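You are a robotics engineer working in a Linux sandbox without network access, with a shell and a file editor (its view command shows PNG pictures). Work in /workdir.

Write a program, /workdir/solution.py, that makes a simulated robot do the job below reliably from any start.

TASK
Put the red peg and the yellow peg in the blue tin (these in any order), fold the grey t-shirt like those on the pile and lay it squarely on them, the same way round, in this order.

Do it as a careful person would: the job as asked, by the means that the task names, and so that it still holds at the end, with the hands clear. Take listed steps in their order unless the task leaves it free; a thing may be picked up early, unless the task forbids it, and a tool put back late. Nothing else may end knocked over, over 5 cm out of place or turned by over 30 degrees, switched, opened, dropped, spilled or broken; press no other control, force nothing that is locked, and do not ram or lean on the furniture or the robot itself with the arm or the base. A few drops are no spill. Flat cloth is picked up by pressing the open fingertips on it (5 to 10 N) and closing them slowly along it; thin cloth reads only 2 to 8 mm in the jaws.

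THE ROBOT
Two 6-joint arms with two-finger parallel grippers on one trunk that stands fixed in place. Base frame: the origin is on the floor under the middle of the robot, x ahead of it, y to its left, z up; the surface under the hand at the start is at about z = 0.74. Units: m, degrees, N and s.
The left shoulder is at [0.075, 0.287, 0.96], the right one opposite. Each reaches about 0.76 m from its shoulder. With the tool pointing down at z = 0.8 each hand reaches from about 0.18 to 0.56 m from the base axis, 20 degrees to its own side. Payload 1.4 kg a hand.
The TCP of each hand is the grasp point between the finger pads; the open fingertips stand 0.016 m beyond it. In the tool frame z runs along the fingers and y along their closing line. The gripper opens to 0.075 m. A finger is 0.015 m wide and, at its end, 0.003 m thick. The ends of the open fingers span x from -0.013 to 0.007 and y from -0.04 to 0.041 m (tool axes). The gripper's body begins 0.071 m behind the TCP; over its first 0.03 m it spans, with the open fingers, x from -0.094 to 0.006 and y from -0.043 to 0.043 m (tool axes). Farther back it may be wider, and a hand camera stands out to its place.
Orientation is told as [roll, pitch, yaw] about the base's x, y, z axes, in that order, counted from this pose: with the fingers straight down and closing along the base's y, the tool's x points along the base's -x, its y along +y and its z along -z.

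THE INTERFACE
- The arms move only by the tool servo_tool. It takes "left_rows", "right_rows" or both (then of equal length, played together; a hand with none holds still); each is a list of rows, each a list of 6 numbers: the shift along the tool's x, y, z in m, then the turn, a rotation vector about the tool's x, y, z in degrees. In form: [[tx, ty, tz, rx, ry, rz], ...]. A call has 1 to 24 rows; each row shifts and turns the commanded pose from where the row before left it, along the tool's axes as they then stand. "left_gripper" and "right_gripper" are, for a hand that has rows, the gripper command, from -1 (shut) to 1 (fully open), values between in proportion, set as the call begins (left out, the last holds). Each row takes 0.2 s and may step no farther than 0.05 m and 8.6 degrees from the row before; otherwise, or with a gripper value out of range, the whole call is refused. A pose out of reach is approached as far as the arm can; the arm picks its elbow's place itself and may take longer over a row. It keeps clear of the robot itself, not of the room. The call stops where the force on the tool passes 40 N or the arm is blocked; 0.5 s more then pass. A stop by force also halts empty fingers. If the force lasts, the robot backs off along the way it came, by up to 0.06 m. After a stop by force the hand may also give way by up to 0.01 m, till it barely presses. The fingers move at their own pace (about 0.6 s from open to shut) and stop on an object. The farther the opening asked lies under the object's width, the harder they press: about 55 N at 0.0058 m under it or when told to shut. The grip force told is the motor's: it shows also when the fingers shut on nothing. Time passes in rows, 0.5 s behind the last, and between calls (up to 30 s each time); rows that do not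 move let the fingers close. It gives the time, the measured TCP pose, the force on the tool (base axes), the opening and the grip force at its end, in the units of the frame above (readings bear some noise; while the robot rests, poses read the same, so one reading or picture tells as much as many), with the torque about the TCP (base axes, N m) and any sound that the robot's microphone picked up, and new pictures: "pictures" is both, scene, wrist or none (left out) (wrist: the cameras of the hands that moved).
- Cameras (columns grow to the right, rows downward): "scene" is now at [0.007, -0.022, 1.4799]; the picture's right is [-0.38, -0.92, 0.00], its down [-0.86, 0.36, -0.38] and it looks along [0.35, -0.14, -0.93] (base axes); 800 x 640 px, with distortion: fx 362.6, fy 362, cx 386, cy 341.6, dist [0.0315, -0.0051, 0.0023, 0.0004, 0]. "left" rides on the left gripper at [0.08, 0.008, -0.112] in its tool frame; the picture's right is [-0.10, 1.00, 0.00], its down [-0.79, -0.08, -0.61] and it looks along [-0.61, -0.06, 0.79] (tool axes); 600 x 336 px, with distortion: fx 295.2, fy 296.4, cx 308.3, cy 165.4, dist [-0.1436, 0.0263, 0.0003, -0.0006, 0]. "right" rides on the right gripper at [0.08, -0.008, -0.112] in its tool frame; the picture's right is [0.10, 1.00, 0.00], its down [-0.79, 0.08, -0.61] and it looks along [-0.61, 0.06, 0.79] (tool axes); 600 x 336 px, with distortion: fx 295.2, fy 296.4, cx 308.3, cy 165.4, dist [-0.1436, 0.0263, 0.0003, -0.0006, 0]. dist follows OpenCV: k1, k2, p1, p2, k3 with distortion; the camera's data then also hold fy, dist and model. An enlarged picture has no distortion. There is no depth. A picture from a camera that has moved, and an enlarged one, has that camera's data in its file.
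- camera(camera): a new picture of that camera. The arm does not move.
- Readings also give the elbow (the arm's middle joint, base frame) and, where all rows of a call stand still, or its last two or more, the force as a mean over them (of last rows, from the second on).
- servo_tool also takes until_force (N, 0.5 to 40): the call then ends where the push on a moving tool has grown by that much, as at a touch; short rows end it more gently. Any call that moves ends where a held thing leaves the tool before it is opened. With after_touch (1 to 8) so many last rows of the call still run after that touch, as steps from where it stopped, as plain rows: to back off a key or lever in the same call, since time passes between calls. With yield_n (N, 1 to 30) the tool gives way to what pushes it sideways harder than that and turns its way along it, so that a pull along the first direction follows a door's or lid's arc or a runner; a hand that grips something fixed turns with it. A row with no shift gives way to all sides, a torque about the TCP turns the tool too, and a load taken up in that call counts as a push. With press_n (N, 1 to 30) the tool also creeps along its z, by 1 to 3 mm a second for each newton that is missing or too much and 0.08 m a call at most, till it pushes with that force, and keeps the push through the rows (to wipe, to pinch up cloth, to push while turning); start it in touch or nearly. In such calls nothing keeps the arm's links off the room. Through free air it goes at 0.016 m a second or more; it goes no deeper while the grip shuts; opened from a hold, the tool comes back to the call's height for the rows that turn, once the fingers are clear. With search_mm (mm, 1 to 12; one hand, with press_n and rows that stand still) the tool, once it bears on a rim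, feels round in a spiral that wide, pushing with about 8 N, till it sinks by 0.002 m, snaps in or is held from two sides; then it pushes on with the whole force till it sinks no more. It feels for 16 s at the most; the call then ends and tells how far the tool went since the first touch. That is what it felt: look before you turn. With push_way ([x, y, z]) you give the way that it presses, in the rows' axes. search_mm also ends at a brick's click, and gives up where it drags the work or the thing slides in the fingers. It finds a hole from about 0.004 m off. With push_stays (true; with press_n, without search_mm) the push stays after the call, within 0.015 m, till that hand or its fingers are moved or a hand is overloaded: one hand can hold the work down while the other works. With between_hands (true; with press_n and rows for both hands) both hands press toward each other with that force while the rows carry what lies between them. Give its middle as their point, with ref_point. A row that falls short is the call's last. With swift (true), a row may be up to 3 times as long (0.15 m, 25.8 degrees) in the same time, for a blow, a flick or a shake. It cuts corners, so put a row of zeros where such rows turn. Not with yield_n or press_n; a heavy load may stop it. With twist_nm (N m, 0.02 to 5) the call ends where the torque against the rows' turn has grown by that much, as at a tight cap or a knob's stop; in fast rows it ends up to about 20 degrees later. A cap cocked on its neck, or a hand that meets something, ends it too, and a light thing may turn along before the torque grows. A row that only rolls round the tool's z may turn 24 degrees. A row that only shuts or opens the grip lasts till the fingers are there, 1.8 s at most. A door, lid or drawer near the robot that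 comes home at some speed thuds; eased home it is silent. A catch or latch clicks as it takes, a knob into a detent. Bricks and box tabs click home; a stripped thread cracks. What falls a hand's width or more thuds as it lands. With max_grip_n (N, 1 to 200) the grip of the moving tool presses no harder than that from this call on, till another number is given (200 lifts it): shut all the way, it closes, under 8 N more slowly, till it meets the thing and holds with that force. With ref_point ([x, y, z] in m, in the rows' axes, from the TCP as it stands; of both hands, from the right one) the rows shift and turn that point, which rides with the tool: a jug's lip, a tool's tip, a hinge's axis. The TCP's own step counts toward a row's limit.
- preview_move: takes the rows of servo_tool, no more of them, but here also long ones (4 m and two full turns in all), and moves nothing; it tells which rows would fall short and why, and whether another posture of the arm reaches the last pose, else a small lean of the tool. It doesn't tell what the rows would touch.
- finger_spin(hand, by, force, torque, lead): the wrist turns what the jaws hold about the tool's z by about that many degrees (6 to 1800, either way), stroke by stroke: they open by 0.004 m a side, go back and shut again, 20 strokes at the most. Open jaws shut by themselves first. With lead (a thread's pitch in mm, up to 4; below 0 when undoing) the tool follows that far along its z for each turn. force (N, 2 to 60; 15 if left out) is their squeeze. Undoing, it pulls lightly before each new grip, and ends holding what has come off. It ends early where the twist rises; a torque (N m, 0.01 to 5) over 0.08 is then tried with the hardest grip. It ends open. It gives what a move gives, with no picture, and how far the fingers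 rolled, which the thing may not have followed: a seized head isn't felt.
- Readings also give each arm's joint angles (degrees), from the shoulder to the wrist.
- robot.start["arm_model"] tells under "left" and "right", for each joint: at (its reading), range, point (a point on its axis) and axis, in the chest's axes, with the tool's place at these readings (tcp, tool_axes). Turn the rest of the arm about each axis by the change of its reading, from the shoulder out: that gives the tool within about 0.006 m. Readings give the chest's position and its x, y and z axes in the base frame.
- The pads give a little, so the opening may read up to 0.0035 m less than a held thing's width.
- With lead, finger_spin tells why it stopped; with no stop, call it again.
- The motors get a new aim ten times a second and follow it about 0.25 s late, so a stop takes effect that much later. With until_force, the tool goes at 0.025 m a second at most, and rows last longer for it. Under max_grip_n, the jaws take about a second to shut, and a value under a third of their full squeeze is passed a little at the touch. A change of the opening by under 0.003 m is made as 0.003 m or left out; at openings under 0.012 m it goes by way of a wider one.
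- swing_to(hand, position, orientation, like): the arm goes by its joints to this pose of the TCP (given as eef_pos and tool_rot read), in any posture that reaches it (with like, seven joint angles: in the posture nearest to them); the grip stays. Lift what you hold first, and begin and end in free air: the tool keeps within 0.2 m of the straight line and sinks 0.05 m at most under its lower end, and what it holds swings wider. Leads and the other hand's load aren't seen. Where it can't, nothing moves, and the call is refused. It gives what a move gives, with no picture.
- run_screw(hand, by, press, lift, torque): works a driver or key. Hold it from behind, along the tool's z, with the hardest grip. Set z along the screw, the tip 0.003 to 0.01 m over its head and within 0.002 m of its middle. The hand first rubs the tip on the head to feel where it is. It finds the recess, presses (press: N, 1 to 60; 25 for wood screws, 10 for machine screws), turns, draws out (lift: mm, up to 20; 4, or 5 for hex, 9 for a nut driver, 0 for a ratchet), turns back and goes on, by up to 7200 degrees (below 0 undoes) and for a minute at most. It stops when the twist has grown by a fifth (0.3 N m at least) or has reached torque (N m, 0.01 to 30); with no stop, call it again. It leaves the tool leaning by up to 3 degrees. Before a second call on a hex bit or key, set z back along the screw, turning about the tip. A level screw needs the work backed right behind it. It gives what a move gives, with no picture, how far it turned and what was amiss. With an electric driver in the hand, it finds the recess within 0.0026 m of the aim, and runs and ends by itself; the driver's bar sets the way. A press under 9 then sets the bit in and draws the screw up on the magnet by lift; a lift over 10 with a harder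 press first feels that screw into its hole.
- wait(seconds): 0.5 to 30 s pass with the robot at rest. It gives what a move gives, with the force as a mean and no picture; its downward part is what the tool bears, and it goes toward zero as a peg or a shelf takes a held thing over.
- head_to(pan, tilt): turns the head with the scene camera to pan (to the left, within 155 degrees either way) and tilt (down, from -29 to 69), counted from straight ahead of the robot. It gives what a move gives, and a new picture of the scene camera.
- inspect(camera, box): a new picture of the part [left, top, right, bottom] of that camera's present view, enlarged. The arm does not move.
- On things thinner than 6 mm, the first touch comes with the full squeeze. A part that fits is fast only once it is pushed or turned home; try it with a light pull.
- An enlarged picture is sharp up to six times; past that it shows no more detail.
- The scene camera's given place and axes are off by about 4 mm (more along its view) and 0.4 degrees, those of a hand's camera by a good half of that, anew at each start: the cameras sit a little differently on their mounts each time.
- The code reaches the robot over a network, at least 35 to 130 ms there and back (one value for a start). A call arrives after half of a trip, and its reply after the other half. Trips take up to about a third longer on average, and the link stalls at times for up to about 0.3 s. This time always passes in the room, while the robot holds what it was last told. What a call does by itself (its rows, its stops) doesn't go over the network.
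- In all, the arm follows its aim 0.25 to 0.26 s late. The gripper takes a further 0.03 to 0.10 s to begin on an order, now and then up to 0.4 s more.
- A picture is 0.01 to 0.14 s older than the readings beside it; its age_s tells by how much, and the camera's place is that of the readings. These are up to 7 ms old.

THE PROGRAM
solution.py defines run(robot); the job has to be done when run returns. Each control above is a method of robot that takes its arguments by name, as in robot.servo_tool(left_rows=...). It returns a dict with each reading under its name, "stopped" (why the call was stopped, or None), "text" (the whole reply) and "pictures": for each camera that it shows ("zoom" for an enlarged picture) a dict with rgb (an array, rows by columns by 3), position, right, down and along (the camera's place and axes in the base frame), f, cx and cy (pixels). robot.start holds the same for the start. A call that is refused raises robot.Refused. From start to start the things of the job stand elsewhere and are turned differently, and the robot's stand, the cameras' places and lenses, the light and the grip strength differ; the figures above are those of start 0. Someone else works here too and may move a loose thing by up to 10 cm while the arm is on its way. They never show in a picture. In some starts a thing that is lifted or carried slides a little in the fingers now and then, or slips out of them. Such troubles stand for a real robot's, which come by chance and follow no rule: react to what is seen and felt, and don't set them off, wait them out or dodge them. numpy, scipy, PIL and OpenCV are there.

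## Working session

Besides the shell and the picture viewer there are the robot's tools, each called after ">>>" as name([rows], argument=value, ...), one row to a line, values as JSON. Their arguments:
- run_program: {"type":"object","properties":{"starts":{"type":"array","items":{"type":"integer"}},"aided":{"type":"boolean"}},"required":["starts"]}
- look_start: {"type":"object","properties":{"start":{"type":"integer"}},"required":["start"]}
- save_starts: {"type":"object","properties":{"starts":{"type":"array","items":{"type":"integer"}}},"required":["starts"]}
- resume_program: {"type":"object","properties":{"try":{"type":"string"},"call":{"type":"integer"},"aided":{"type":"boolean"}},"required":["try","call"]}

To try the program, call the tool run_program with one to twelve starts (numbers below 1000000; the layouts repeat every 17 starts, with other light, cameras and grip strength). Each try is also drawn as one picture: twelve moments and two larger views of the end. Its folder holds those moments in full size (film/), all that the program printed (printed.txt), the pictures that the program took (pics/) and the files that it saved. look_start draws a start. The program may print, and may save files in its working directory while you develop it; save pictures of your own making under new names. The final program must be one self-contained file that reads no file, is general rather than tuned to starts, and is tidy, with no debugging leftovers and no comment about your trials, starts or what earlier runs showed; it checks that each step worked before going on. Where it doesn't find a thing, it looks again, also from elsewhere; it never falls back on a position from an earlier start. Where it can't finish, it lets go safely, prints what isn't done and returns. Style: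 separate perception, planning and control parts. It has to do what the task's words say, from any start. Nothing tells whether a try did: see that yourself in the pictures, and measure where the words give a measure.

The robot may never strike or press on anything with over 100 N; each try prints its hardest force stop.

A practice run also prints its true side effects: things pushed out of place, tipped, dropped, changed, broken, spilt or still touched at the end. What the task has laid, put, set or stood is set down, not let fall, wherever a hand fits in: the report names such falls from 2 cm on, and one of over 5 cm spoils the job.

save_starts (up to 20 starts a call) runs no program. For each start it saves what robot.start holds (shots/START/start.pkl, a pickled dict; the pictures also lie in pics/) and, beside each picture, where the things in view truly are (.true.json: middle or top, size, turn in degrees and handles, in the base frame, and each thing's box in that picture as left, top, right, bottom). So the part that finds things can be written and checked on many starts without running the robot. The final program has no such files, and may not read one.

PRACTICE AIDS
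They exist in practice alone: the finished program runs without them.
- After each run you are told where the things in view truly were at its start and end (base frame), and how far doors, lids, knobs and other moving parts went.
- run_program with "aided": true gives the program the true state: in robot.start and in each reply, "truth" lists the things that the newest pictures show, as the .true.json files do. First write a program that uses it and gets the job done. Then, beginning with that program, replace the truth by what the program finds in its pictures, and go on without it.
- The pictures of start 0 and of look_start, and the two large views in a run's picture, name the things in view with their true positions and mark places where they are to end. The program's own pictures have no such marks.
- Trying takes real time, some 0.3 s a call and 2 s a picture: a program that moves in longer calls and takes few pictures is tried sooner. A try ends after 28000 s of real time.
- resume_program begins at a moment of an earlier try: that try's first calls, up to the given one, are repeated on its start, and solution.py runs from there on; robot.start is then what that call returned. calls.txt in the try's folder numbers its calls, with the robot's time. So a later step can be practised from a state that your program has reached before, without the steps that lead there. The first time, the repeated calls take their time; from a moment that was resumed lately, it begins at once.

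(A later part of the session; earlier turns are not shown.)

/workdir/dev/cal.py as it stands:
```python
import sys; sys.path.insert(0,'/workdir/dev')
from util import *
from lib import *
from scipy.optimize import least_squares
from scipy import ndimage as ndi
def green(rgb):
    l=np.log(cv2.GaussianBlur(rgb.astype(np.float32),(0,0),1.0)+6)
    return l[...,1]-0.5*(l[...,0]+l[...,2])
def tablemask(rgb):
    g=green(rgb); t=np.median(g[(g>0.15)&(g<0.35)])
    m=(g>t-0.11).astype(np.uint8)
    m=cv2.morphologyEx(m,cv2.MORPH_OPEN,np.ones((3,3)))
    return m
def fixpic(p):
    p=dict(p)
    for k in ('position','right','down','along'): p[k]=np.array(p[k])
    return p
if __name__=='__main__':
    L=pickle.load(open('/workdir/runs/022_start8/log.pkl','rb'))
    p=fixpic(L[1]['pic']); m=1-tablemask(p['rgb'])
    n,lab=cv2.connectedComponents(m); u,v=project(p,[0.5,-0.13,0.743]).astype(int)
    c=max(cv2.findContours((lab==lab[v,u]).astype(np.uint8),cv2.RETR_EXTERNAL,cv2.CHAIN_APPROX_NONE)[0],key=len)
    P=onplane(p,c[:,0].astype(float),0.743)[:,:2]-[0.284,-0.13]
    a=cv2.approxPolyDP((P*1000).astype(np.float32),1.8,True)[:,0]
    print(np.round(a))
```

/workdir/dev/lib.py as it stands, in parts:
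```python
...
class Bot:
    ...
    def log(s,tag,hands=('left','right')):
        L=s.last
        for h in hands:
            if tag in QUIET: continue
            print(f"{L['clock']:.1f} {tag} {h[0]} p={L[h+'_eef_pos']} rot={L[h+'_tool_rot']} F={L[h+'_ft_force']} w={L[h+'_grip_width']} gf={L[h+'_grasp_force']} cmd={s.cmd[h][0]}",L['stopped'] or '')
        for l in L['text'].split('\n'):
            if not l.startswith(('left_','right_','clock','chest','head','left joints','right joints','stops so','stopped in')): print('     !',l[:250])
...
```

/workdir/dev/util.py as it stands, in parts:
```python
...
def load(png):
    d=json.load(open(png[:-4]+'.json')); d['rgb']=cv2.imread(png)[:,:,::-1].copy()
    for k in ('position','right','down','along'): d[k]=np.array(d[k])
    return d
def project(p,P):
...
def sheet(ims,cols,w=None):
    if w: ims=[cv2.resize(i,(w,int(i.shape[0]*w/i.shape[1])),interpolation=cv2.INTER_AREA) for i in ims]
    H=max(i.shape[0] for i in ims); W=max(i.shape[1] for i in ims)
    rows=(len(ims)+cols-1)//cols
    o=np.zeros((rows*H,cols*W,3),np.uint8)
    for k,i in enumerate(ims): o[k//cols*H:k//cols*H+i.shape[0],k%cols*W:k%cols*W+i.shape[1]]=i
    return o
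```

>>> run_program(starts=[9,10,11,12,13,14,15,16], aided=true)

```text
start 9: the program ran to its end; ended at 5 s after 5 calls; force stops 0; side effects: none; picture: runs/025_start9/film.png
truly, at the start (base frame, m): red peg middle [0.312, 0.053, 0.748], turned -75.0 degrees; peg tin top [0.662, 0.122, 0.744], turned -90.0 degrees; yellow peg middle [0.45, 0.089, 0.748], turned -84.0 degrees; grey t-shirt middle [0.444, -0.18, 0.742], its own corners (two of the hem, then the upper outer ends) [[0.184, -0.362, 0.742], [0.184, 0.002, 0.743], [0.571, 0.095, 0.743], [0.571, -0.455, 0.743]], the middle of its top edge [0.668, -0.18, 0.742], 100% lying open; hessian middle [0.332, 0.334, 0.759], its own corners [[0.314, 0.443, 0.743], [0.346, 0.346, 0.743], [0.417, 0.236, 0.743], [0.229, 0.319, 0.743]], 35% lying open; long fence middle [0.495, 0.635, 0.759], turned -90.0 degrees; short fence middle [0.53, 0.37, 0.758], turned -90.0 degrees; long fence middle [0.545, 0.635, 0.758], turned -90.0 degrees; short fence middle [0.58, 0.37, 0.758], turned -90.0 degrees; casting frame leaflet middle [0.734, 0.555, 0.873], turned -90.0 degrees; folded grey t-shirt middle [0.304, -0.494, 0.771], turned -85.0 degrees; folded grey t-shirt middle [0.317, -0.498, 0.75], turned -88.0 degrees
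truly, at the end (base frame, m): red peg middle [0.312, 0.053, 0.748], turned -75.0 degrees; peg tin top [0.662, 0.122, 0.744], turned -90.0 degrees; yellow peg middle [0.45, 0.089, 0.748], turned -84.0 degrees; grey t-shirt middle [0.444, -0.18, 0.742], its own corners (two of the hem, then the upper outer ends) [[0.184, -0.362, 0.742], [0.184, 0.002, 0.743], [0.571, 0.095, 0.743], [0.571, -0.455, 0.743]], the middle of its top edge [0.668, -0.18, 0.742], 100% lying open; hessian middle [0.332, 0.334, 0.759], its own corners [[0.314, 0.443, 0.743], [0.346, 0.346, 0.743], [0.417, 0.236, 0.743], [0.229, 0.319, 0.743]], 35% lying open; folded grey t-shirt middle [0.304, -0.494, 0.771], turned -85.0 degrees; folded grey t-shirt middle [0.317, -0.498, 0.75], turned -88.0 degrees; short fence middle [0.53, 0.37, 0.758], turned -90.0 degrees; long fence middle [0.495, 0.635, 0.759], turned -90.0 degrees; short fence middle [0.58, 0.37, 0.758], turned -90.0 degrees; long fence middle [0.545, 0.635, 0.758], turned -90.0 degrees
   TRUTH {'top_z': 0.747, 'own_corners': [[0.184, -0.362, 0.742], [0.184, 0.002, 0.743], [0.571, 0.095, 0.743], [0.571, -0.455, 0.743]], 'lies_open': 1.0, 'neck': [0.668, -0.18, 0.742]}
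   TRUTH {'top_z': 0.747, 'own_corners': [[0.184, -0.362, 0.742], [0.184, 0.002, 0.743], [0.571, 0.095, 0.743], [0.571, -0.455, 0.743]], 'lies_open': 1.0, 'neck': [0.668, -0.18, 0.742]}
   TRUTH {'top_z': 0.747, 'own_corners': [[0.184, -0.362, 0.742], [0.184, 0.002, 0.743], [0.571, 0.095, 0.743], [0.571, -0.455, 0.743]], 'lies_open': 1.0, 'neck': [0.668, -0.18, 0.742]}

start 10: the program ran to its end; ended at 5 s after 5 calls; force stops 0; side effects: none; picture: runs/025_start10/film.png
truly, at the start (base frame, m): red peg middle [0.286, 0.092, 0.748], turned 147.0 degrees; peg tin top [0.635, 0.219, 0.744], turned -109.0 degrees; yellow peg middle [0.377, 0.097, 0.748], turned -95.0 degrees; grey t-shirt middle [0.444, -0.13, 0.742], its own corners (two of the hem, then the upper outer ends) [[0.184, -0.312, 0.742], [0.184, 0.052, 0.743], [0.571, 0.145, 0.743], [0.571, -0.405, 0.743]], the middle of its top edge [0.668, -0.13, 0.742], 100% lying open; hessian middle [0.332, 0.384, 0.759], its own corners [[0.314, 0.493, 0.743], [0.346, 0.396, 0.743], [0.417, 0.286, 0.743], [0.229, 0.369, 0.743]], 35% lying open; blue tin middle [0.635, 0.219, 0.757], turned -109.0 degrees; folded grey t-shirt middle [0.322, -0.505, 0.771], turned -80.0 degrees; short fence middle [0.53, 0.42, 0.758], turned -90.0 degrees
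truly, at the end (base frame, m): red peg middle [0.286, 0.092, 0.748], turned 147.0 degrees; peg tin top [0.635, 0.219, 0.744], turned -109.0 degrees; yellow peg middle [0.377, 0.097, 0.748], turned -95.0 degrees; grey t-shirt middle [0.444, -0.13, 0.742], its own corners (two of the hem, then the upper outer ends) [[0.184, -0.312, 0.742], [0.184, 0.052, 0.743], [0.571, 0.145, 0.743], [0.571, -0.405, 0.743]], the middle of its top edge [0.668, -0.13, 0.742], 100% lying open; hessian middle [0.332, 0.384, 0.759], its own corners [[0.314, 0.493, 0.743], [0.346, 0.396, 0.743], [0.417, 0.286, 0.743], [0.229, 0.369, 0.743]], 35% lying open; folded grey t-shirt middle [0.322, -0.505, 0.771], turned -80.0 degrees; folded grey t-shirt middle [0.336, -0.504, 0.75], turned -83.0 degrees; short fence middle [0.53, 0.42, 0.758], turned -90.0 degrees; short fence middle [0.58, 0.42, 0.758], turned -90.0 degrees; long fence middle [0.495, 0.685, 0.759], turned -90.0 degrees
   TRUTH {'top_z': 0.747, 'own_corners': [[0.184, -0.312, 0.742], [0.184, 0.052, 0.743], [0.571, 0.145, 0.743], [0.571, -0.405, 0.743]], 'lies_open': 1.0, 'neck': [0.668, -0.13, 0.742]}
   TRUTH {'top_z': 0.747, 'own_corners': [[0.184, -0.312, 0.742], [0.184, 0.052, 0.743], [0.571, 0.145, 0.743], [0.571, -0.405, 0.743]], 'lies_open': 1.0, 'neck': [0.668, -0.13, 0.742]}
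   TRUTH {'top_z': 0.747, 'own_corners': [[0.184, -0.312, 0.742], [0.184, 0.052, 0.743], [0.571, 0.145, 0.743], [0.571, -0.405, 0.743]], 'lies_open': 1.0, 'neck': [0.668, -0.13, 0.742]}

start 11: the program ran to its end; ended at 5 s after 5 calls; force stops 0; side effects: none; picture: runs/025_start11/film.png
truly, at the start (base frame, m): red peg middle [0.355, 0.135, 0.748], turned -117.0 degrees; peg tin top [0.729, 0.19, 0.744], turned -74.0 degrees; yellow peg middle [0.467, 0.122, 0.748], turned -110.0 degrees; grey t-shirt middle [0.494, -0.13, 0.742], its own corners (two of the hem, then the upper outer ends) [[0.234, -0.312, 0.742], [0.234, 0.052, 0.743], [0.621, 0.145, 0.743], [0.621, -0.405, 0.743]], the middle of its top edge [0.718, -0.13, 0.742], 100% lying open; hessian middle [0.382, 0.384, 0.759], its own corners [[0.364, 0.493, 0.743], [0.396, 0.396, 0.743], [0.467, 0.286, 0.743], [0.279, 0.369, 0.743]], 35% lying open; short fence middle [0.58, 0.42, 0.758], turned -90.0 degrees; blue tin middle [0.729, 0.19, 0.757], turned -74.0 degrees; short fence middle [0.63, 0.42, 0.758], turned -90.0 degrees
truly, at the end (base frame, m): red peg middle [0.355, 0.135, 0.748], turned -117.0 degrees; peg tin top [0.729, 0.19, 0.744], turned -74.0 degrees; yellow peg middle [0.467, 0.122, 0.748], turned -110.0 degrees; grey t-shirt middle [0.494, -0.13, 0.742], its own corners (two of the hem, then the upper outer ends) [[0.234, -0.312, 0.742], [0.234, 0.052, 0.743], [0.621, 0.145, 0.743], [0.621, -0.405, 0.743]], the middle of its top edge [0.718, -0.13, 0.742], 100% lying open; hessian middle [0.382, 0.384, 0.759], its own corners [[0.364, 0.493, 0.743], [0.396, 0.396, 0.743], [0.467, 0.286, 0.743], [0.279, 0.369, 0.743]], 35% lying open; folded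 grey t-shirt middle [0.38, -0.502, 0.771], turned -96.0 degrees; folded grey t-shirt middle [0.389, -0.516, 0.75], turned -99.0 degrees; short fence middle [0.58, 0.42, 0.758], turned -90.0 degrees
   TRUTH {'top_z': 0.747, 'own_corners': [[0.234, -0.312, 0.742], [0.234, 0.052, 0.743], [0.621, 0.145, 0.743], [0.621, -0.405, 0.743]], 'lies_open': 1.0, 'neck': [0.718, -0.13, 0.742]}
   TRUTH {'top_z': 0.747, 'own_corners': [[0.234, -0.312, 0.742], [0.234, 0.052, 0.743], [0.621, 0.145, 0.743], [0.621, -0.405, 0.743]], 'lies_open': 1.0, 'neck': [0.718, -0.13, 0.742]}
   TRUTH {'top_z': 0.747, 'own_corners': [[0.234, -0.312, 0.742], [0.234, 0.052, 0.743], [0.621, 0.145, 0.743], [0.621, -0.405, 0.743]], 'lies_open': 1.0, 'neck': [0.718, -0.13, 0.742]}

start 12: the program ran to its end; ended at 6 s after 5 calls; force stops 0; side effects: none; picture: runs/025_start12/film.png
truly, at the start (base frame, m): red peg middle [0.316, 0.176, 0.748], turned -164.0 degrees; peg tin top [0.668, 0.206, 0.744], turned -114.0 degrees; yellow peg middle [0.539, 0.223, 0.748], turned -51.0 degrees; grey t-shirt middle [0.444, -0.13, 0.742], its own corners (two of the hem, then the upper outer ends) [[0.184, -0.312, 0.742], [0.184, 0.052, 0.743], [0.571, 0.145, 0.743], [0.571, -0.405, 0.743]], the middle of its top edge [0.668, -0.13, 0.742], 100% lying open; hessian middle [0.332, 0.384, 0.759], its own corners [[0.314, 0.493, 0.743], [0.346, 0.396, 0.743], [0.417, 0.286, 0.743], [0.229, 0.369, 0.743]], 35% lying open; long fence middle [0.495, 0.685, 0.759], turned -90.0 degrees; long fence middle [0.545, 0.685, 0.758], turned -90.0 degrees; short fence middle [0.53, 0.42, 0.758], turned -90.0 degrees; short fence middle [0.58, 0.42, 0.758], turned -90.0 degrees
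truly, at the end (base frame, m): red peg middle [0.316, 0.176, 0.748], turned -164.0 degrees; peg tin top [0.668, 0.206, 0.744], turned -114.0 degrees; yellow peg middle [0.539, 0.223, 0.748], turned -51.0 degrees; grey t-shirt middle [0.444, -0.13, 0.742], its own corners (two of the hem, then the upper outer ends) [[0.184, -0.312, 0.742], [0.184, 0.052, 0.743], [0.571, 0.145, 0.743], [0.571, -0.405, 0.743]], the middle of its top edge [0.668, -0.13, 0.742], 100% lying open; hessian middle [0.332, 0.384, 0.759], its own corners [[0.314, 0.493, 0.743], [0.346, 0.396, 0.743], [0.417, 0.286, 0.743], [0.229, 0.369, 0.743]], 35% lying open; folded grey t-shirt middle [0.341, -0.513, 0.771], turned -79.0 degrees; short fence middle [0.53, 0.42, 0.758], turned -90.0 degrees; folded grey t-shirt middle [0.355, -0.512, 0.75], turned -82.0 degrees; short fence middle [0.58, 0.42, 0.758], turned -90.0 degrees; long fence middle [0.495, 0.685, 0.759], turned -90.0 degrees
   TRUTH {'top_z': 0.747, 'own_corners': [[0.184, -0.312, 0.742], [0.184, 0.052, 0.743], [0.571, 0.145, 0.743], [0.571, -0.405, 0.743]], 'lies_open': 1.0, 'neck': [0.668, -0.13, 0.742]}
   TRUTH {'top_z': 0.747, 'own_corners': [[0.184, -0.312, 0.742], [0.184, 0.052, 0.743], [0.571, 0.145, 0.743], [0.571, -0.405, 0.743]], 'lies_open': 1.0, 'neck': [0.668, -0.13, 0.742]}
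   TRUTH {'top_z': 0.747, 'own_corners': [[0.184, -0.312, 0.742], [0.184, 0.052, 0.743], [0.571, 0.145, 0.743], [0.571, -0.405, 0.743]], 'lies_open': 1.0, 'neck': [0.668, -0.13, 0.742]}

start 13: the program ran to its end; ended at 6 s after 5 calls; force stops 0; side effects: none; picture: runs/025_start13/film.png
truly, at the start (base frame, m): red peg middle [0.319, 0.139, 0.748], turned -24.0 degrees; peg tin top [0.698, 0.186, 0.744], turned -85.0 degrees; yellow peg middle [0.423, 0.103, 0.748], turned -78.0 degrees; grey t-shirt middle [0.494, -0.13, 0.742], its own corners (two of the hem, then the upper outer ends) [[0.234, -0.312, 0.742], [0.234, 0.052, 0.743], [0.621, 0.145, 0.743], [0.621, -0.405, 0.743]], the middle of its top edge [0.718, -0.13, 0.742], 100% lying open; hessian middle [0.382, 0.384, 0.759], its own corners [[0.364, 0.493, 0.743], [0.396, 0.396, 0.743], [0.467, 0.286, 0.743], [0.279, 0.369, 0.743]], 35% lying open; long fence middle [0.545, 0.685, 0.759], turned -90.0 degrees; short fence middle [0.58, 0.42, 0.758], turned -90.0 degrees; long fence middle [0.595, 0.685, 0.758], turned -90.0 degrees; short fence middle [0.63, 0.42, 0.758], turned -90.0 degrees
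truly, at the end (base frame, m): red peg middle [0.319, 0.139, 0.748], turned -24.0 degrees; peg tin top [0.698, 0.186, 0.744], turned -85.0 degrees; yellow peg middle [0.423, 0.103, 0.748], turned -78.0 degrees; grey t-shirt middle [0.494, -0.13, 0.742], its own corners (two of the hem, then the upper outer ends) [[0.234, -0.312, 0.742], [0.234, 0.052, 0.743], [0.621, 0.145, 0.743], [0.621, -0.405, 0.743]], the middle of its top edge [0.718, -0.13, 0.742], 100% lying open; hessian middle [0.382, 0.384, 0.759], its own corners [[0.364, 0.493, 0.743], [0.396, 0.396, 0.743], [0.467, 0.286, 0.743], [0.279, 0.369, 0.743]], 35% lying open; folded grey t-shirt middle [0.419, -0.514, 0.771], turned -91.0 degrees; short fence middle [0.58, 0.42, 0.758], turned -90.0 degrees; folded grey t-shirt middle [0.428, -0.524, 0.75], turned -94.0 degrees
   TRUTH {'top_z': 0.747, 'own_corners': [[0.234, -0.312, 0.742], [0.234, 0.052, 0.743], [0.621, 0.145, 0.743], [0.621, -0.405, 0.743]], 'lies_open': 1.0, 'neck': [0.718, -0.13, 0.742]}
   TRUTH {'top_z': 0.747, 'own_corners': [[0.234, -0.312, 0.742], [0.234, 0.052, 0.743], [0.621, 0.145, 0.743], [0.621, -0.405, 0.743]], 'lies_open': 1.0, 'neck': [0.718, -0.13, 0.742]}
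   TRUTH {'top_z': 0.747, 'own_corners': [[0.234, -0.312, 0.742], [0.234, 0.052, 0.743], [0.621, 0.145, 0.743], [0.621, -0.405, 0.743]], 'lies_open': 1.0, 'neck': [0.718, -0.13, 0.742]}

start 14: the program ran to its end; ended at 5 s after 5 calls; force stops 0; side effects: none; picture: runs/025_start14/film.png
truly, at the start (base frame, m): red peg middle [0.333, 0.051, 0.748], turned -91.0 degrees; peg tin top [0.627, 0.185, 0.744], turned -80.0 degrees; yellow peg middle [0.411, 0.062, 0.748], turned -59.0 degrees; grey t-shirt middle [0.444, -0.18, 0.742], its own corners (two of the hem, then the upper outer ends) [[0.184, -0.362, 0.742], [0.184, 0.002, 0.743], [0.571, 0.095, 0.743], [0.571, -0.455, 0.743]], the middle of its top edge [0.668, -0.18, 0.742], 100% lying open; hessian middle [0.332, 0.334, 0.759], its own corners [[0.314, 0.443, 0.743], [0.346, 0.346, 0.743], [0.417, 0.236, 0.743], [0.229, 0.319, 0.743]], 35% lying open; blue tin middle [0.627, 0.185, 0.757], turned -80.0 degrees; folded grey t-shirt middle [0.33, -0.564, 0.771], turned -76.0 degrees; short fence middle [0.53, 0.37, 0.758], turned -90.0 degrees; folded grey t-shirt middle [0.344, -0.562, 0.75], turned -78.0 degrees; short fence middle [0.58, 0.37, 0.758], turned -90.0 degrees
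truly, at the end (base frame, m): red peg middle [0.333, 0.051, 0.748], turned -91.0 degrees; peg tin top [0.627, 0.185, 0.744], turned -80.0 degrees; yellow peg middle [0.411, 0.062, 0.748], turned -59.0 degrees; grey t-shirt middle [0.444, -0.18, 0.742], its own corners (two of the hem, then the upper outer ends) [[0.184, -0.362, 0.742], [0.184, 0.002, 0.743], [0.571, 0.095, 0.743], [0.571, -0.455, 0.743]], the middle of its top edge [0.668, -0.18, 0.742], 100% lying open; hessian middle [0.332, 0.334, 0.759], its own corners [[0.314, 0.443, 0.743], [0.346, 0.346, 0.743], [0.417, 0.236, 0.743], [0.229, 0.319, 0.743]], 35% lying open; folded grey t-shirt middle [0.33, -0.564, 0.771], turned -76.0 degrees; folded grey t-shirt middle [0.344, -0.562, 0.75], turned -78.0 degrees; short fence middle [0.53, 0.37, 0.758], turned -90.0 degrees; long fence middle [0.495, 0.635, 0.759], turned -90.0 degrees; short fence middle [0.58, 0.37, 0.758], turned -90.0 degrees; long fence middle [0.545, 0.635, 0.758], turned -90.0 degrees
   TRUTH {'top_z': 0.747, 'own_corners': [[0.184, -0.362, 0.742], [0.184, 0.002, 0.743], [0.571, 0.095, 0.743], [0.571, -0.455, 0.743]], 'lies_open': 1.0, 'neck': [0.668, -0.18, 0.742]}
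   TRUTH {'top_z': 0.747, 'own_corners': [[0.184, -0.362, 0.742], [0.184, 0.002, 0.743], [0.571, 0.095, 0.743], [0.571, -0.455, 0.743]], 'lies_open': 1.0, 'neck': [0.668, -0.18, 0.742]}
   TRUTH {'top_z': 0.747, 'own_corners': [[0.184, -0.362, 0.742], [0.184, 0.002, 0.743], [0.571, 0.095, 0.743], [0.571, -0.455, 0.743]], 'lies_open': 1.0, 'neck': [0.668, -0.18, 0.742]}

start 15: the program ran to its end; ended at 5 s after 5 calls; force stops 0; side effects: none; picture: runs/025_start15/film.png
truly, at the start (base frame, m): red peg middle [0.365, 0.068, 0.748], turned -105.0 degrees; peg tin top [0.695, 0.151, 0.744], turned -92.0 degrees; yellow peg middle [0.456, 0.092, 0.748], turned -76.0 degrees; grey t-shirt middle [0.494, -0.18, 0.742], its own corners (two of the hem, then the upper outer ends) [[0.234, -0.362, 0.742], [0.234, 0.002, 0.743], [0.621, 0.095, 0.743], [0.621, -0.455, 0.743]], the middle of its top edge [0.718, -0.18, 0.742], 100% lying open; hessian middle [0.382, 0.334, 0.759], its own corners [[0.364, 0.443, 0.743], [0.396, 0.346, 0.743], [0.467, 0.236, 0.743], [0.279, 0.319, 0.743]], 35% lying open; short fence middle [0.58, 0.37, 0.758], turned -90.0 degrees
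truly, at the end (base frame, m): red peg middle [0.365, 0.068, 0.748], turned -105.0 degrees; peg tin top [0.695, 0.151, 0.744], turned -92.0 degrees; yellow peg middle [0.456, 0.092, 0.748], turned -76.0 degrees; grey t-shirt middle [0.494, -0.18, 0.742], its own corners (two of the hem, then the upper outer ends) [[0.234, -0.362, 0.742], [0.234, 0.002, 0.743], [0.621, 0.095, 0.743], [0.621, -0.455, 0.743]], the middle of its top edge [0.718, -0.18, 0.742], 100% lying open; hessian middle [0.382, 0.334, 0.759], its own corners [[0.364, 0.443, 0.743], [0.396, 0.346, 0.743], [0.467, 0.236, 0.743], [0.279, 0.319, 0.743]], 35% lying open; folded grey t-shirt middle [0.401, -0.567, 0.771], turned -90.0 degrees; folded grey t-shirt middle [0.411, -0.575, 0.75], turned -92.0 degrees; short fence middle [0.58, 0.37, 0.758], turned -90.0 degrees; long fence middle [0.545, 0.635, 0.759], turned -90.0 degrees
   TRUTH {'top_z': 0.747, 'own_corners': [[0.234, -0.362, 0.742], [0.234, 0.002, 0.743], [0.621, 0.095, 0.743], [0.621, -0.455, 0.743]], 'lies_open': 1.0, 'neck': [0.718, -0.18, 0.742]}
   TRUTH {'top_z': 0.747, 'own_corners': [[0.234, -0.362, 0.742], [0.234, 0.002, 0.743], [0.621, 0.095, 0.743], [0.621, -0.455, 0.743]], 'lies_open': 1.0, 'neck': [0.718, -0.18, 0.742]}
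   TRUTH {'top_z': 0.747, 'own_corners': [[0.234, -0.362, 0.742], [0.234, 0.002, 0.743], [0.621, 0.095, 0.743], [0.621, -0.455, 0.743]], 'lies_open': 1.0, 'neck': [0.718, -0.18, 0.742]}

start 16: the program ran to its end; ended at 5 s after 5 calls; force stops 0; side effects: none; picture: runs/025_start16/film.png
truly, at the start (base frame, m): red peg middle [0.305, 0.068, 0.748], turned -100.0 degrees; peg tin top [0.618, 0.17, 0.744], turned -74.0 degrees; yellow peg middle [0.429, 0.077, 0.748], turned -94.0 degrees; grey t-shirt middle [0.444, -0.18, 0.742], its own corners (two of the hem, then the upper outer ends) [[0.184, -0.362, 0.742], [0.184, 0.002, 0.743], [0.571, 0.095, 0.743], [0.571, -0.455, 0.743]], the middle of its top edge [0.668, -0.18, 0.742], 100% lying open; hessian middle [0.332, 0.334, 0.759], its own corners [[0.314, 0.443, 0.743], [0.346, 0.346, 0.743], [0.417, 0.236, 0.743], [0.229, 0.319, 0.743]], 35% lying open; blue tin middle [0.618, 0.17, 0.757], turned -74.0 degrees
truly, at the end (base frame, m): red peg middle [0.305, 0.068, 0.748], turned -100.0 degrees; peg tin top [0.618, 0.17, 0.744], turned -74.0 degrees; yellow peg middle [0.429, 0.077, 0.748], turned -94.0 degrees; grey t-shirt middle [0.444, -0.18, 0.742], its own corners (two of the hem, then the upper outer ends) [[0.184, -0.362, 0.742], [0.184, 0.002, 0.743], [0.571, 0.095, 0.743], [0.571, -0.455, 0.743]], the middle of its top edge [0.668, -0.18, 0.742], 100% lying open; hessian middle [0.332, 0.334, 0.759], its own corners [[0.314, 0.443, 0.743], [0.346, 0.346, 0.743], [0.417, 0.236, 0.743], [0.229, 0.319, 0.743]], 35% lying open; short fence middle [0.53, 0.37, 0.758], turned -90.0 degrees; folded grey t-shirt middle [0.383, -0.576, 0.771], turned -83.0 degrees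; folded grey t-shirt middle [0.397, -0.578, 0.75], turned -86.0 degrees; long fence middle [0.495, 0.635, 0.759], turned -90.0 degrees; short fence middle [0.58, 0.37, 0.758], turned -90.0 degrees; long fence middle [0.545, 0.635, 0.758], turned -90.0 degrees
   TRUTH {'top_z': 0.747, 'own_corners': [[0.184, -0.362, 0.742], [0.184, 0.002, 0.743], [0.571, 0.095, 0.743], [0.571, -0.455, 0.743]], 'lies_open': 1.0, 'neck': [0.668, -0.18, 0.742]}
   TRUTH {'top_z': 0.747, 'own_corners': [[0.184, -0.362, 0.742], [0.184, 0.002, 0.743], [0.571, 0.095, 0.743], [0.571, -0.455, 0.743]], 'lies_open': 1.0, 'neck': [0.668, -0.18, 0.742]}
   TRUTH {'top_z': 0.747, 'own_corners': [[0.184, -0.362, 0.742], [0.184, 0.002, 0.743], [0.571, 0.095, 0.743], [0.571, -0.455, 0.743]], 'lies_open': 1.0, 'neck': [0.668, -0.18, 0.742]}
```

```bash
cd /workdir && cat > dev/surv.py <<'E'
import sys; sys.path.insert(0,'/workdir/dev')
from util import *
def survey(s):
    L=pickle.load(open(glob.glob(f'/workdir/runs/02[45]_start{s}/log.pkl')[0],'rb'))
    for n in ('scene','shirt','pile','pegs'):
        for k in ('position','right','down','along'): L[n][k]=np.array(L[n][k])
    return L
if __name__=='__main__':
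    cv2.imwrite('/workdir/tmp/a.png',sheet([survey(s)[sys.argv[1]]['rgb'][:,:,::-1].copy() for s in eval(sys.argv[2])],int(sys.argv[3]),int(sys.argv[4])))
E
python dev/surv.py scene "[0,3,7,8,12,6]" 3 560; cp tmp/a.png tmp/b.png;  python dev/surv.py pile "[0,3,7,8,12,6]" 3 500
```

```text
(no output)
```

View /workdir/tmp/b.png

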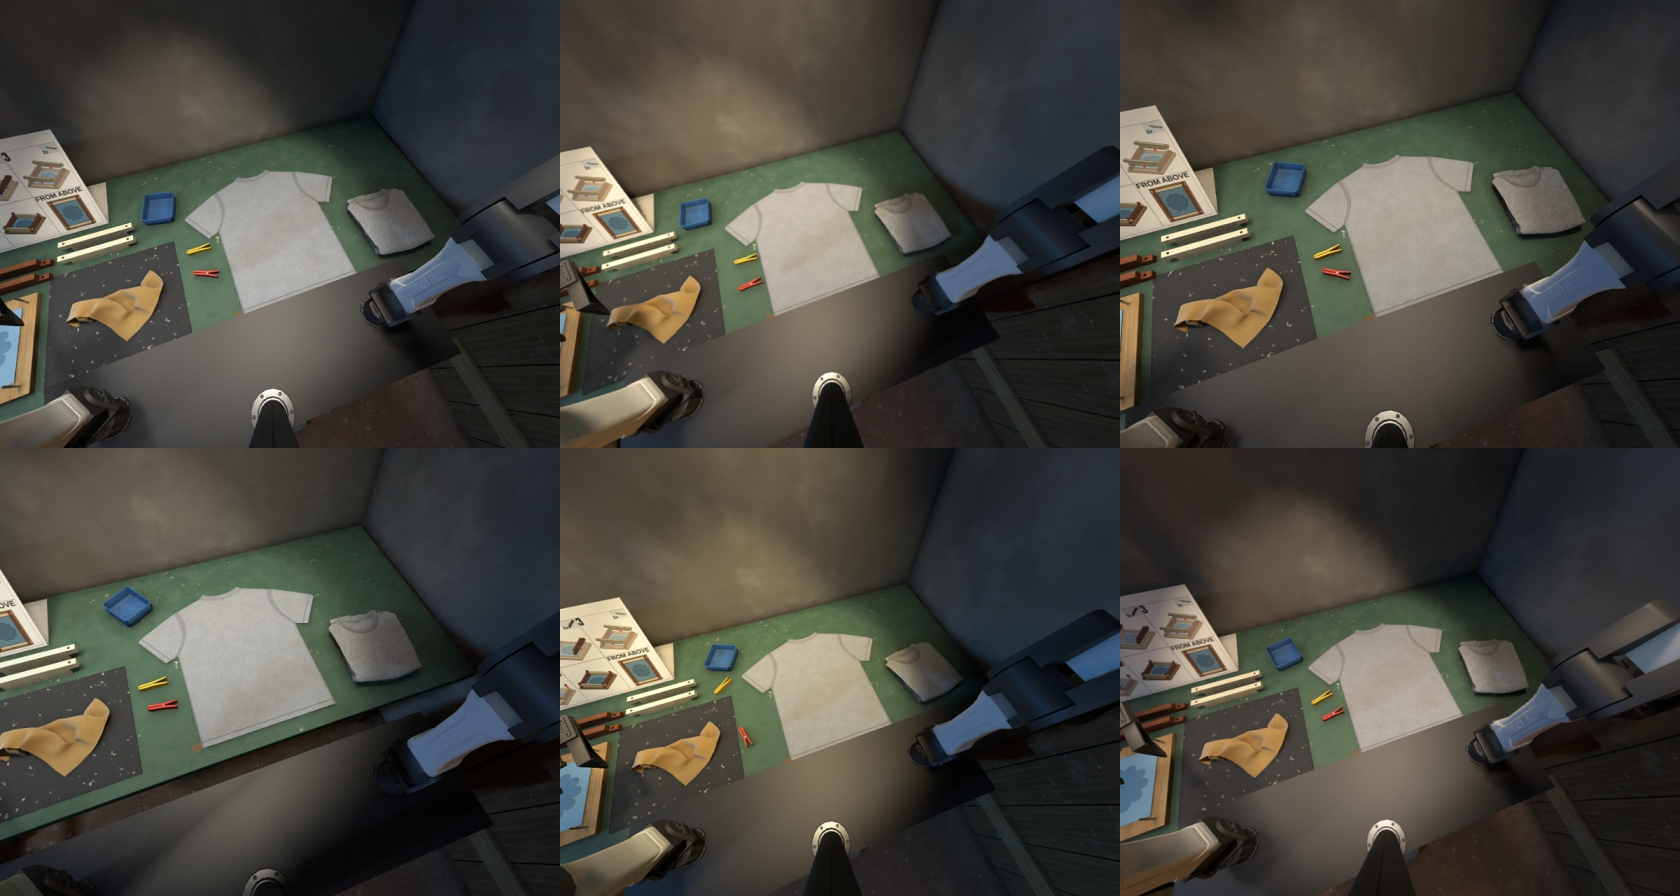

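View /workdir/tmp/a.png

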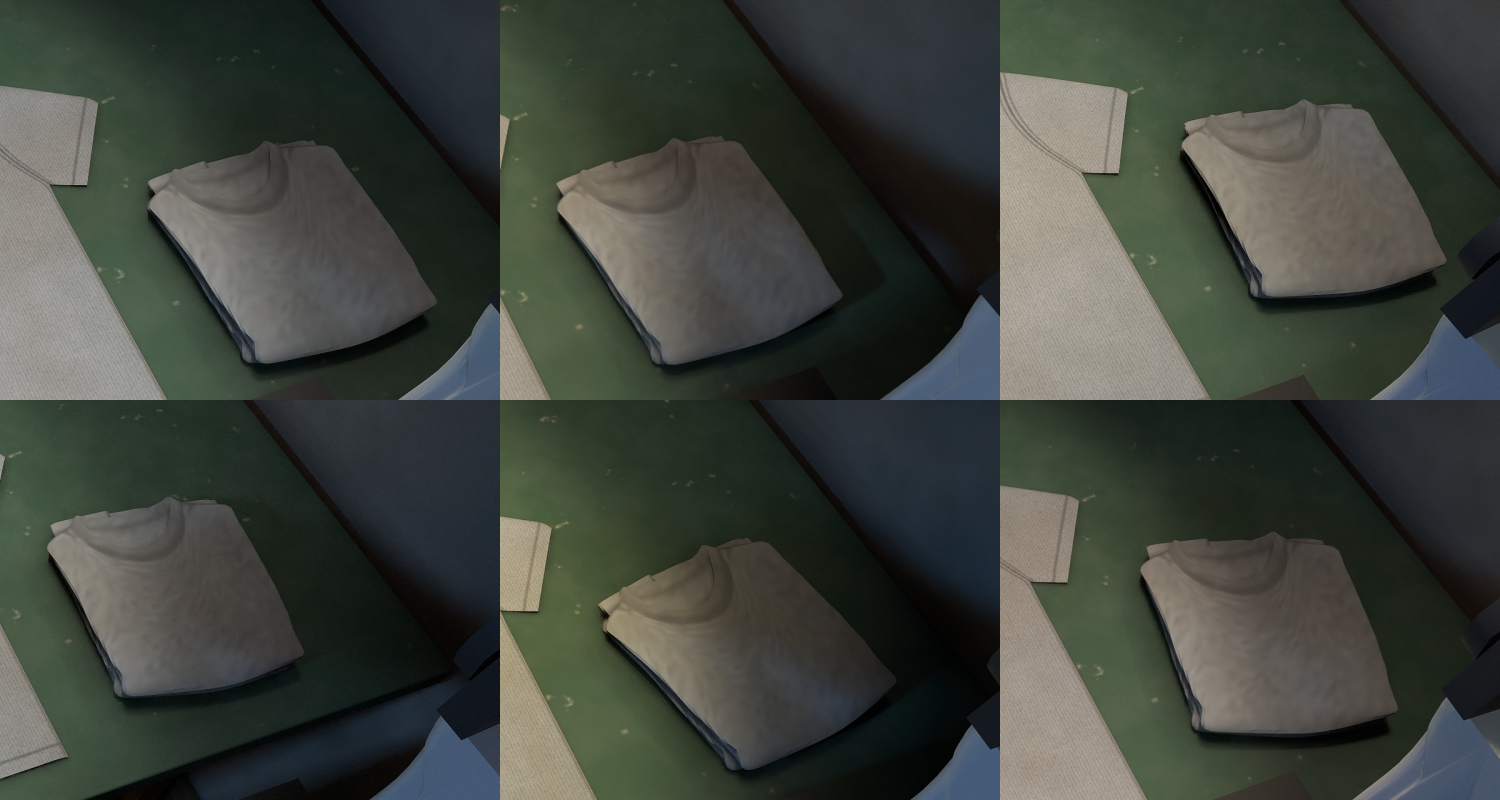

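```bash
cd /workdir && cat > dev/t1.py <<'E'
from surv import *
from cal import green
ims=[];ims2=[]
for s in range(17):
    L=survey(s); p=L['pile']
    t=[t for t in L['truth'] if t['name'].startswith('folded') and t['centre'][2]>0.76][0]
    c=np.array(t['centre'][:2]); a=np.radians(t['yaw']+90)
    U,V=np.meshgrid(np.arange(0.16,-0.16,-0.001),np.arange(0.15,-0.15,-0.001),indexing='ij')
    P=np.stack([c[0]+U*np.cos(a)-V*np.sin(a),c[1]+U*np.sin(a)+V*np.cos(a),U*0+0.778],-1)
    uv=project(p,P).astype(np.float32)
    im=cv2.remap(p['rgb'],uv[...,0],uv[...,1],1)
    g=green(im); lr=np.log(cv2.GaussianBlur(im[...,0].astype(np.float32),(0,0),1)+6)
    o=np.dstack([np.clip(g*800+50,0,255)]*3).astype(np.uint8); o2=np.dstack([np.clip((lr-2)*80,0,255)]*3).astype(np.uint8)
    for i in (o,o2): cv2.rectangle(i,(150-107,160-122),(150+107,160+122),(0,0,255),1); cv2.putText(i,str(s),(3,15),0,0.6,(0,255,255))
    ims+=[o,o2]
cv2.imwrite('/workdir/tmp/a.png',sheet(ims,8,220))
E
cd dev; python t1.py
```

```text
(no output)
```

View /workdir/tmp/a.png

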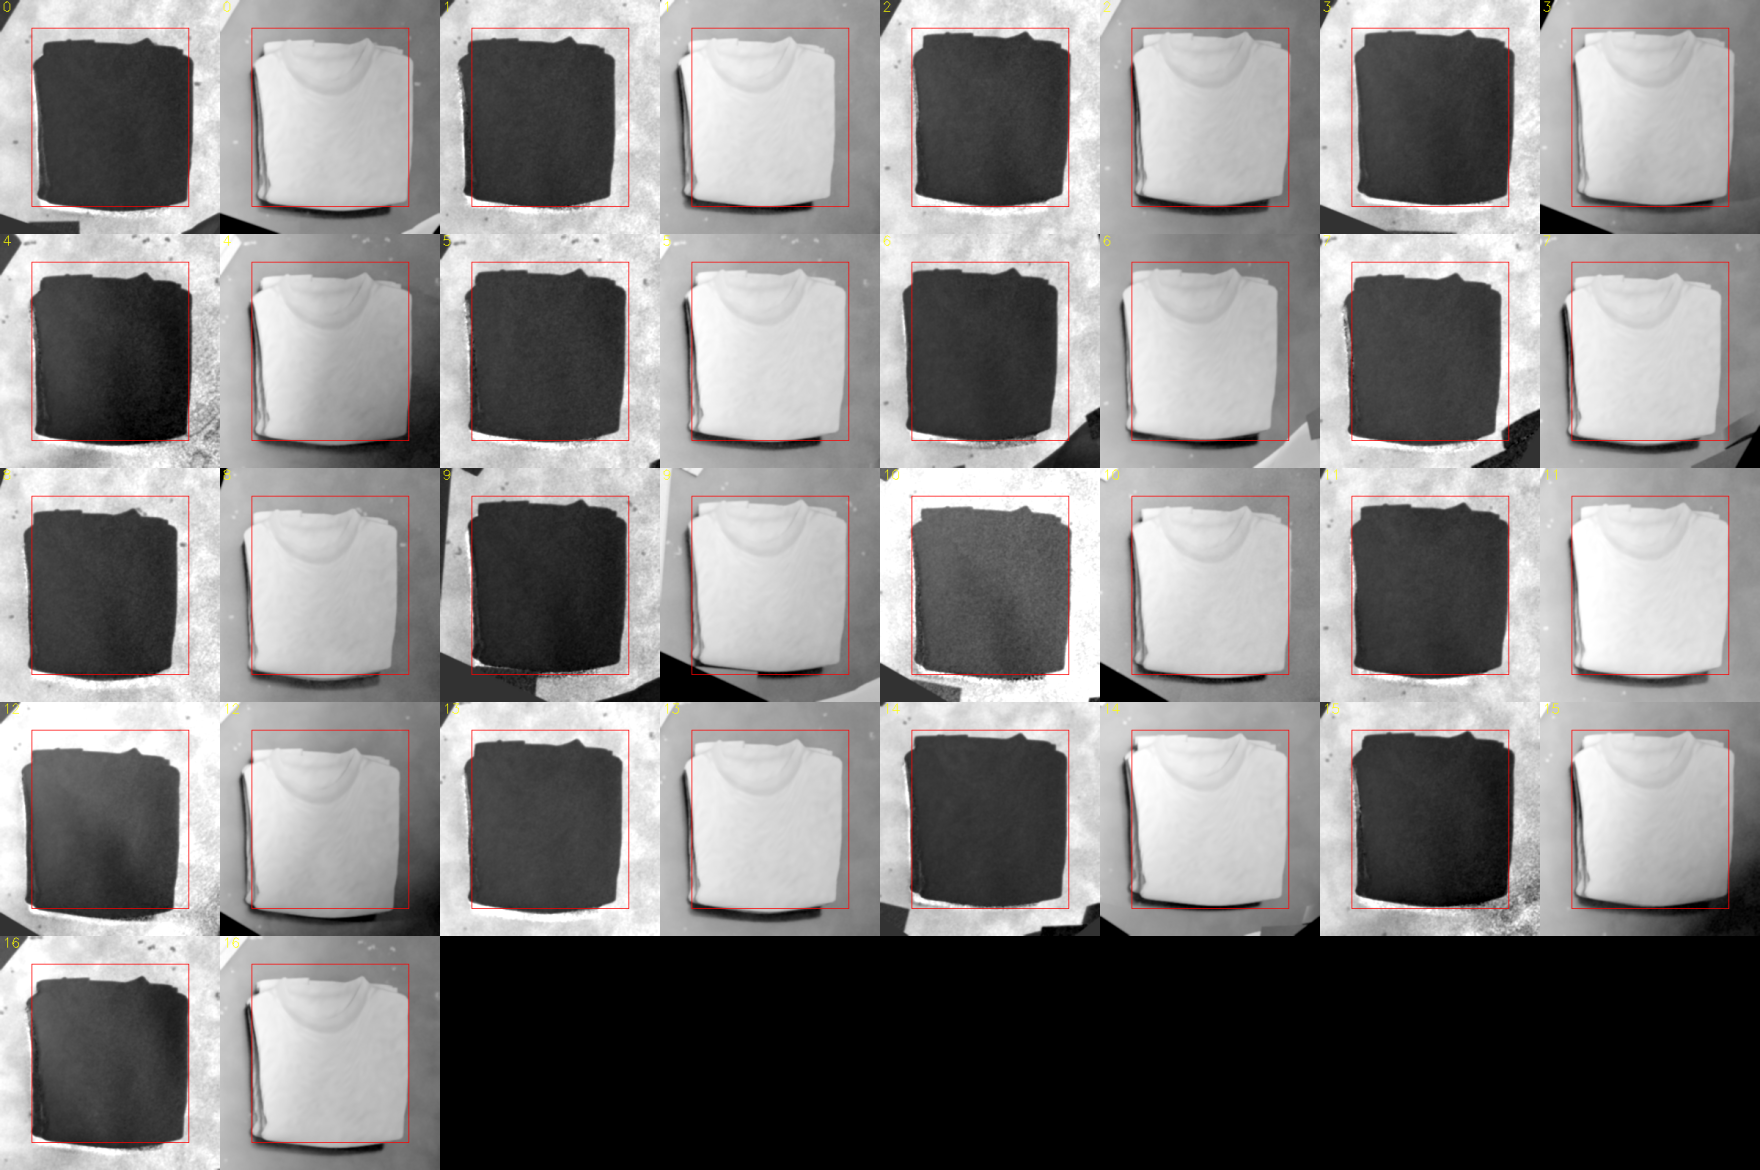

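```bash
cd /workdir/dev && cat > t2.py <<'E'
from surv import *
ims=[]
for s in range(17):
    L=survey(s); p=L['pegs']
    l=np.log(cv2.GaussianBlur(p['rgb'].astype(np.float32),(0,0),1)+6); a=l[...,0]-l[...,1]; b=l[...,1]-l[...,2]
    o=f'{s:2d}'
    for t in L['truth']:
        n=t['name']
        if n in('red peg','yellow peg','peg tin','hessian','grey t-shirt'):
            c=np.array(t.get('centre',t.get('top')))
            u,v=project(p,c).astype(int)
            if not(20<u<780 and 20<v<620): o+=' %s ----- -----'%n[:3]; continue
            A,B=a[v-20:v+20,u-20:u+20].ravel(),b[v-20:v+20,u-20:u+20].ravel()
            sc={'red':A,'yel':B,'peg':-A-B}.get(n[:3],None)
            k=np.argsort(-sc)[:300] if sc is not None else slice(None)
            o+=' %s %5.2f %5.2f'%(n[:3],np.median(A[k]),np.median(B[k]))
    print(o)
    if s in (0,12,10): 
        ims+=[p['rgb'][:,:,::-1].copy(),np.dstack([np.clip(x*200,0,255) for x in (-a-b*.5,b-.3,a-b*.5)]).astype(np.uint8)]
cv2.imwrite('/workdir/tmp/a.png',sheet(ims[::2]+ims[1::2],3,560))
E
python t2.py
```

```text
 0 red  0.90  0.17 peg -0.44 -0.37 yel  0.18  1.27 gre ----- ----- hes ----- -----
 1 red  0.96  0.19 peg -0.41 -0.35 yel  0.29  1.56 gre ----- ----- hes  0.28  0.54
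 2 red  0.99  0.24 peg -0.42 -0.32 yel  0.34  1.64 gre ----- ----- hes  0.30  0.55
 3 red  1.03  0.27 peg -0.42 -0.31 yel  0.24  1.47 gre ----- ----- hes ----- -----
 4 red  1.02  0.32 peg -0.32 -0.24 yel  0.31  1.50 gre ----- ----- hes ----- -----
 5 red  0.76  0.22 peg -0.40 -0.32 yel  0.19  1.22 gre ----- ----- hes ----- -----
 6 red  1.03  0.29 peg -0.39 -0.34 yel  0.32  1.54 gre ----- ----- hes ----- -----
 7 red  0.95  0.22 peg -0.43 -0.33 yel  0.24  1.25 gre ----- ----- hes ----- -----
 8 red  1.07  0.19 peg -0.43 -0.35 yel  0.21  1.38 gre ----- ----- hes  0.26  0.50
 9 red  1.02  0.18 peg -0.40 -0.37 yel  0.26  1.42 gre ----- ----- hes ----- -----
10 red  0.93  0.35 peg -0.38 -0.22 yel  0.20  1.30 gre ----- ----- hes ----- -----
11 red  0.83  0.22 peg -0.40 -0.34 yel  0.20  1.17 gre ----- ----- hes  0.28  0.54
12 red  1.01  0.30 peg -0.41 -0.25 yel  0.30  1.85 gre ----- ----- hes ----- -----
13 red  1.05  0.31 peg -0.43 -0.34 yel  0.26  1.43 gre ----- ----- hes  0.27  0.54
14 red  0.95  0.22 peg -0.40 -0.32 yel  0.29  1.37 gre ----- ----- hes ----- -----
15 red  0.98  0.22 peg -0.38 -0.30 yel  0.32  1.46 gre ----- ----- hes  0.31  0.54
16 red  0.93  0.32 peg -0.30 -0.21 yel  0.27  1.42 gre ----- ----- hes ----- -----
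```

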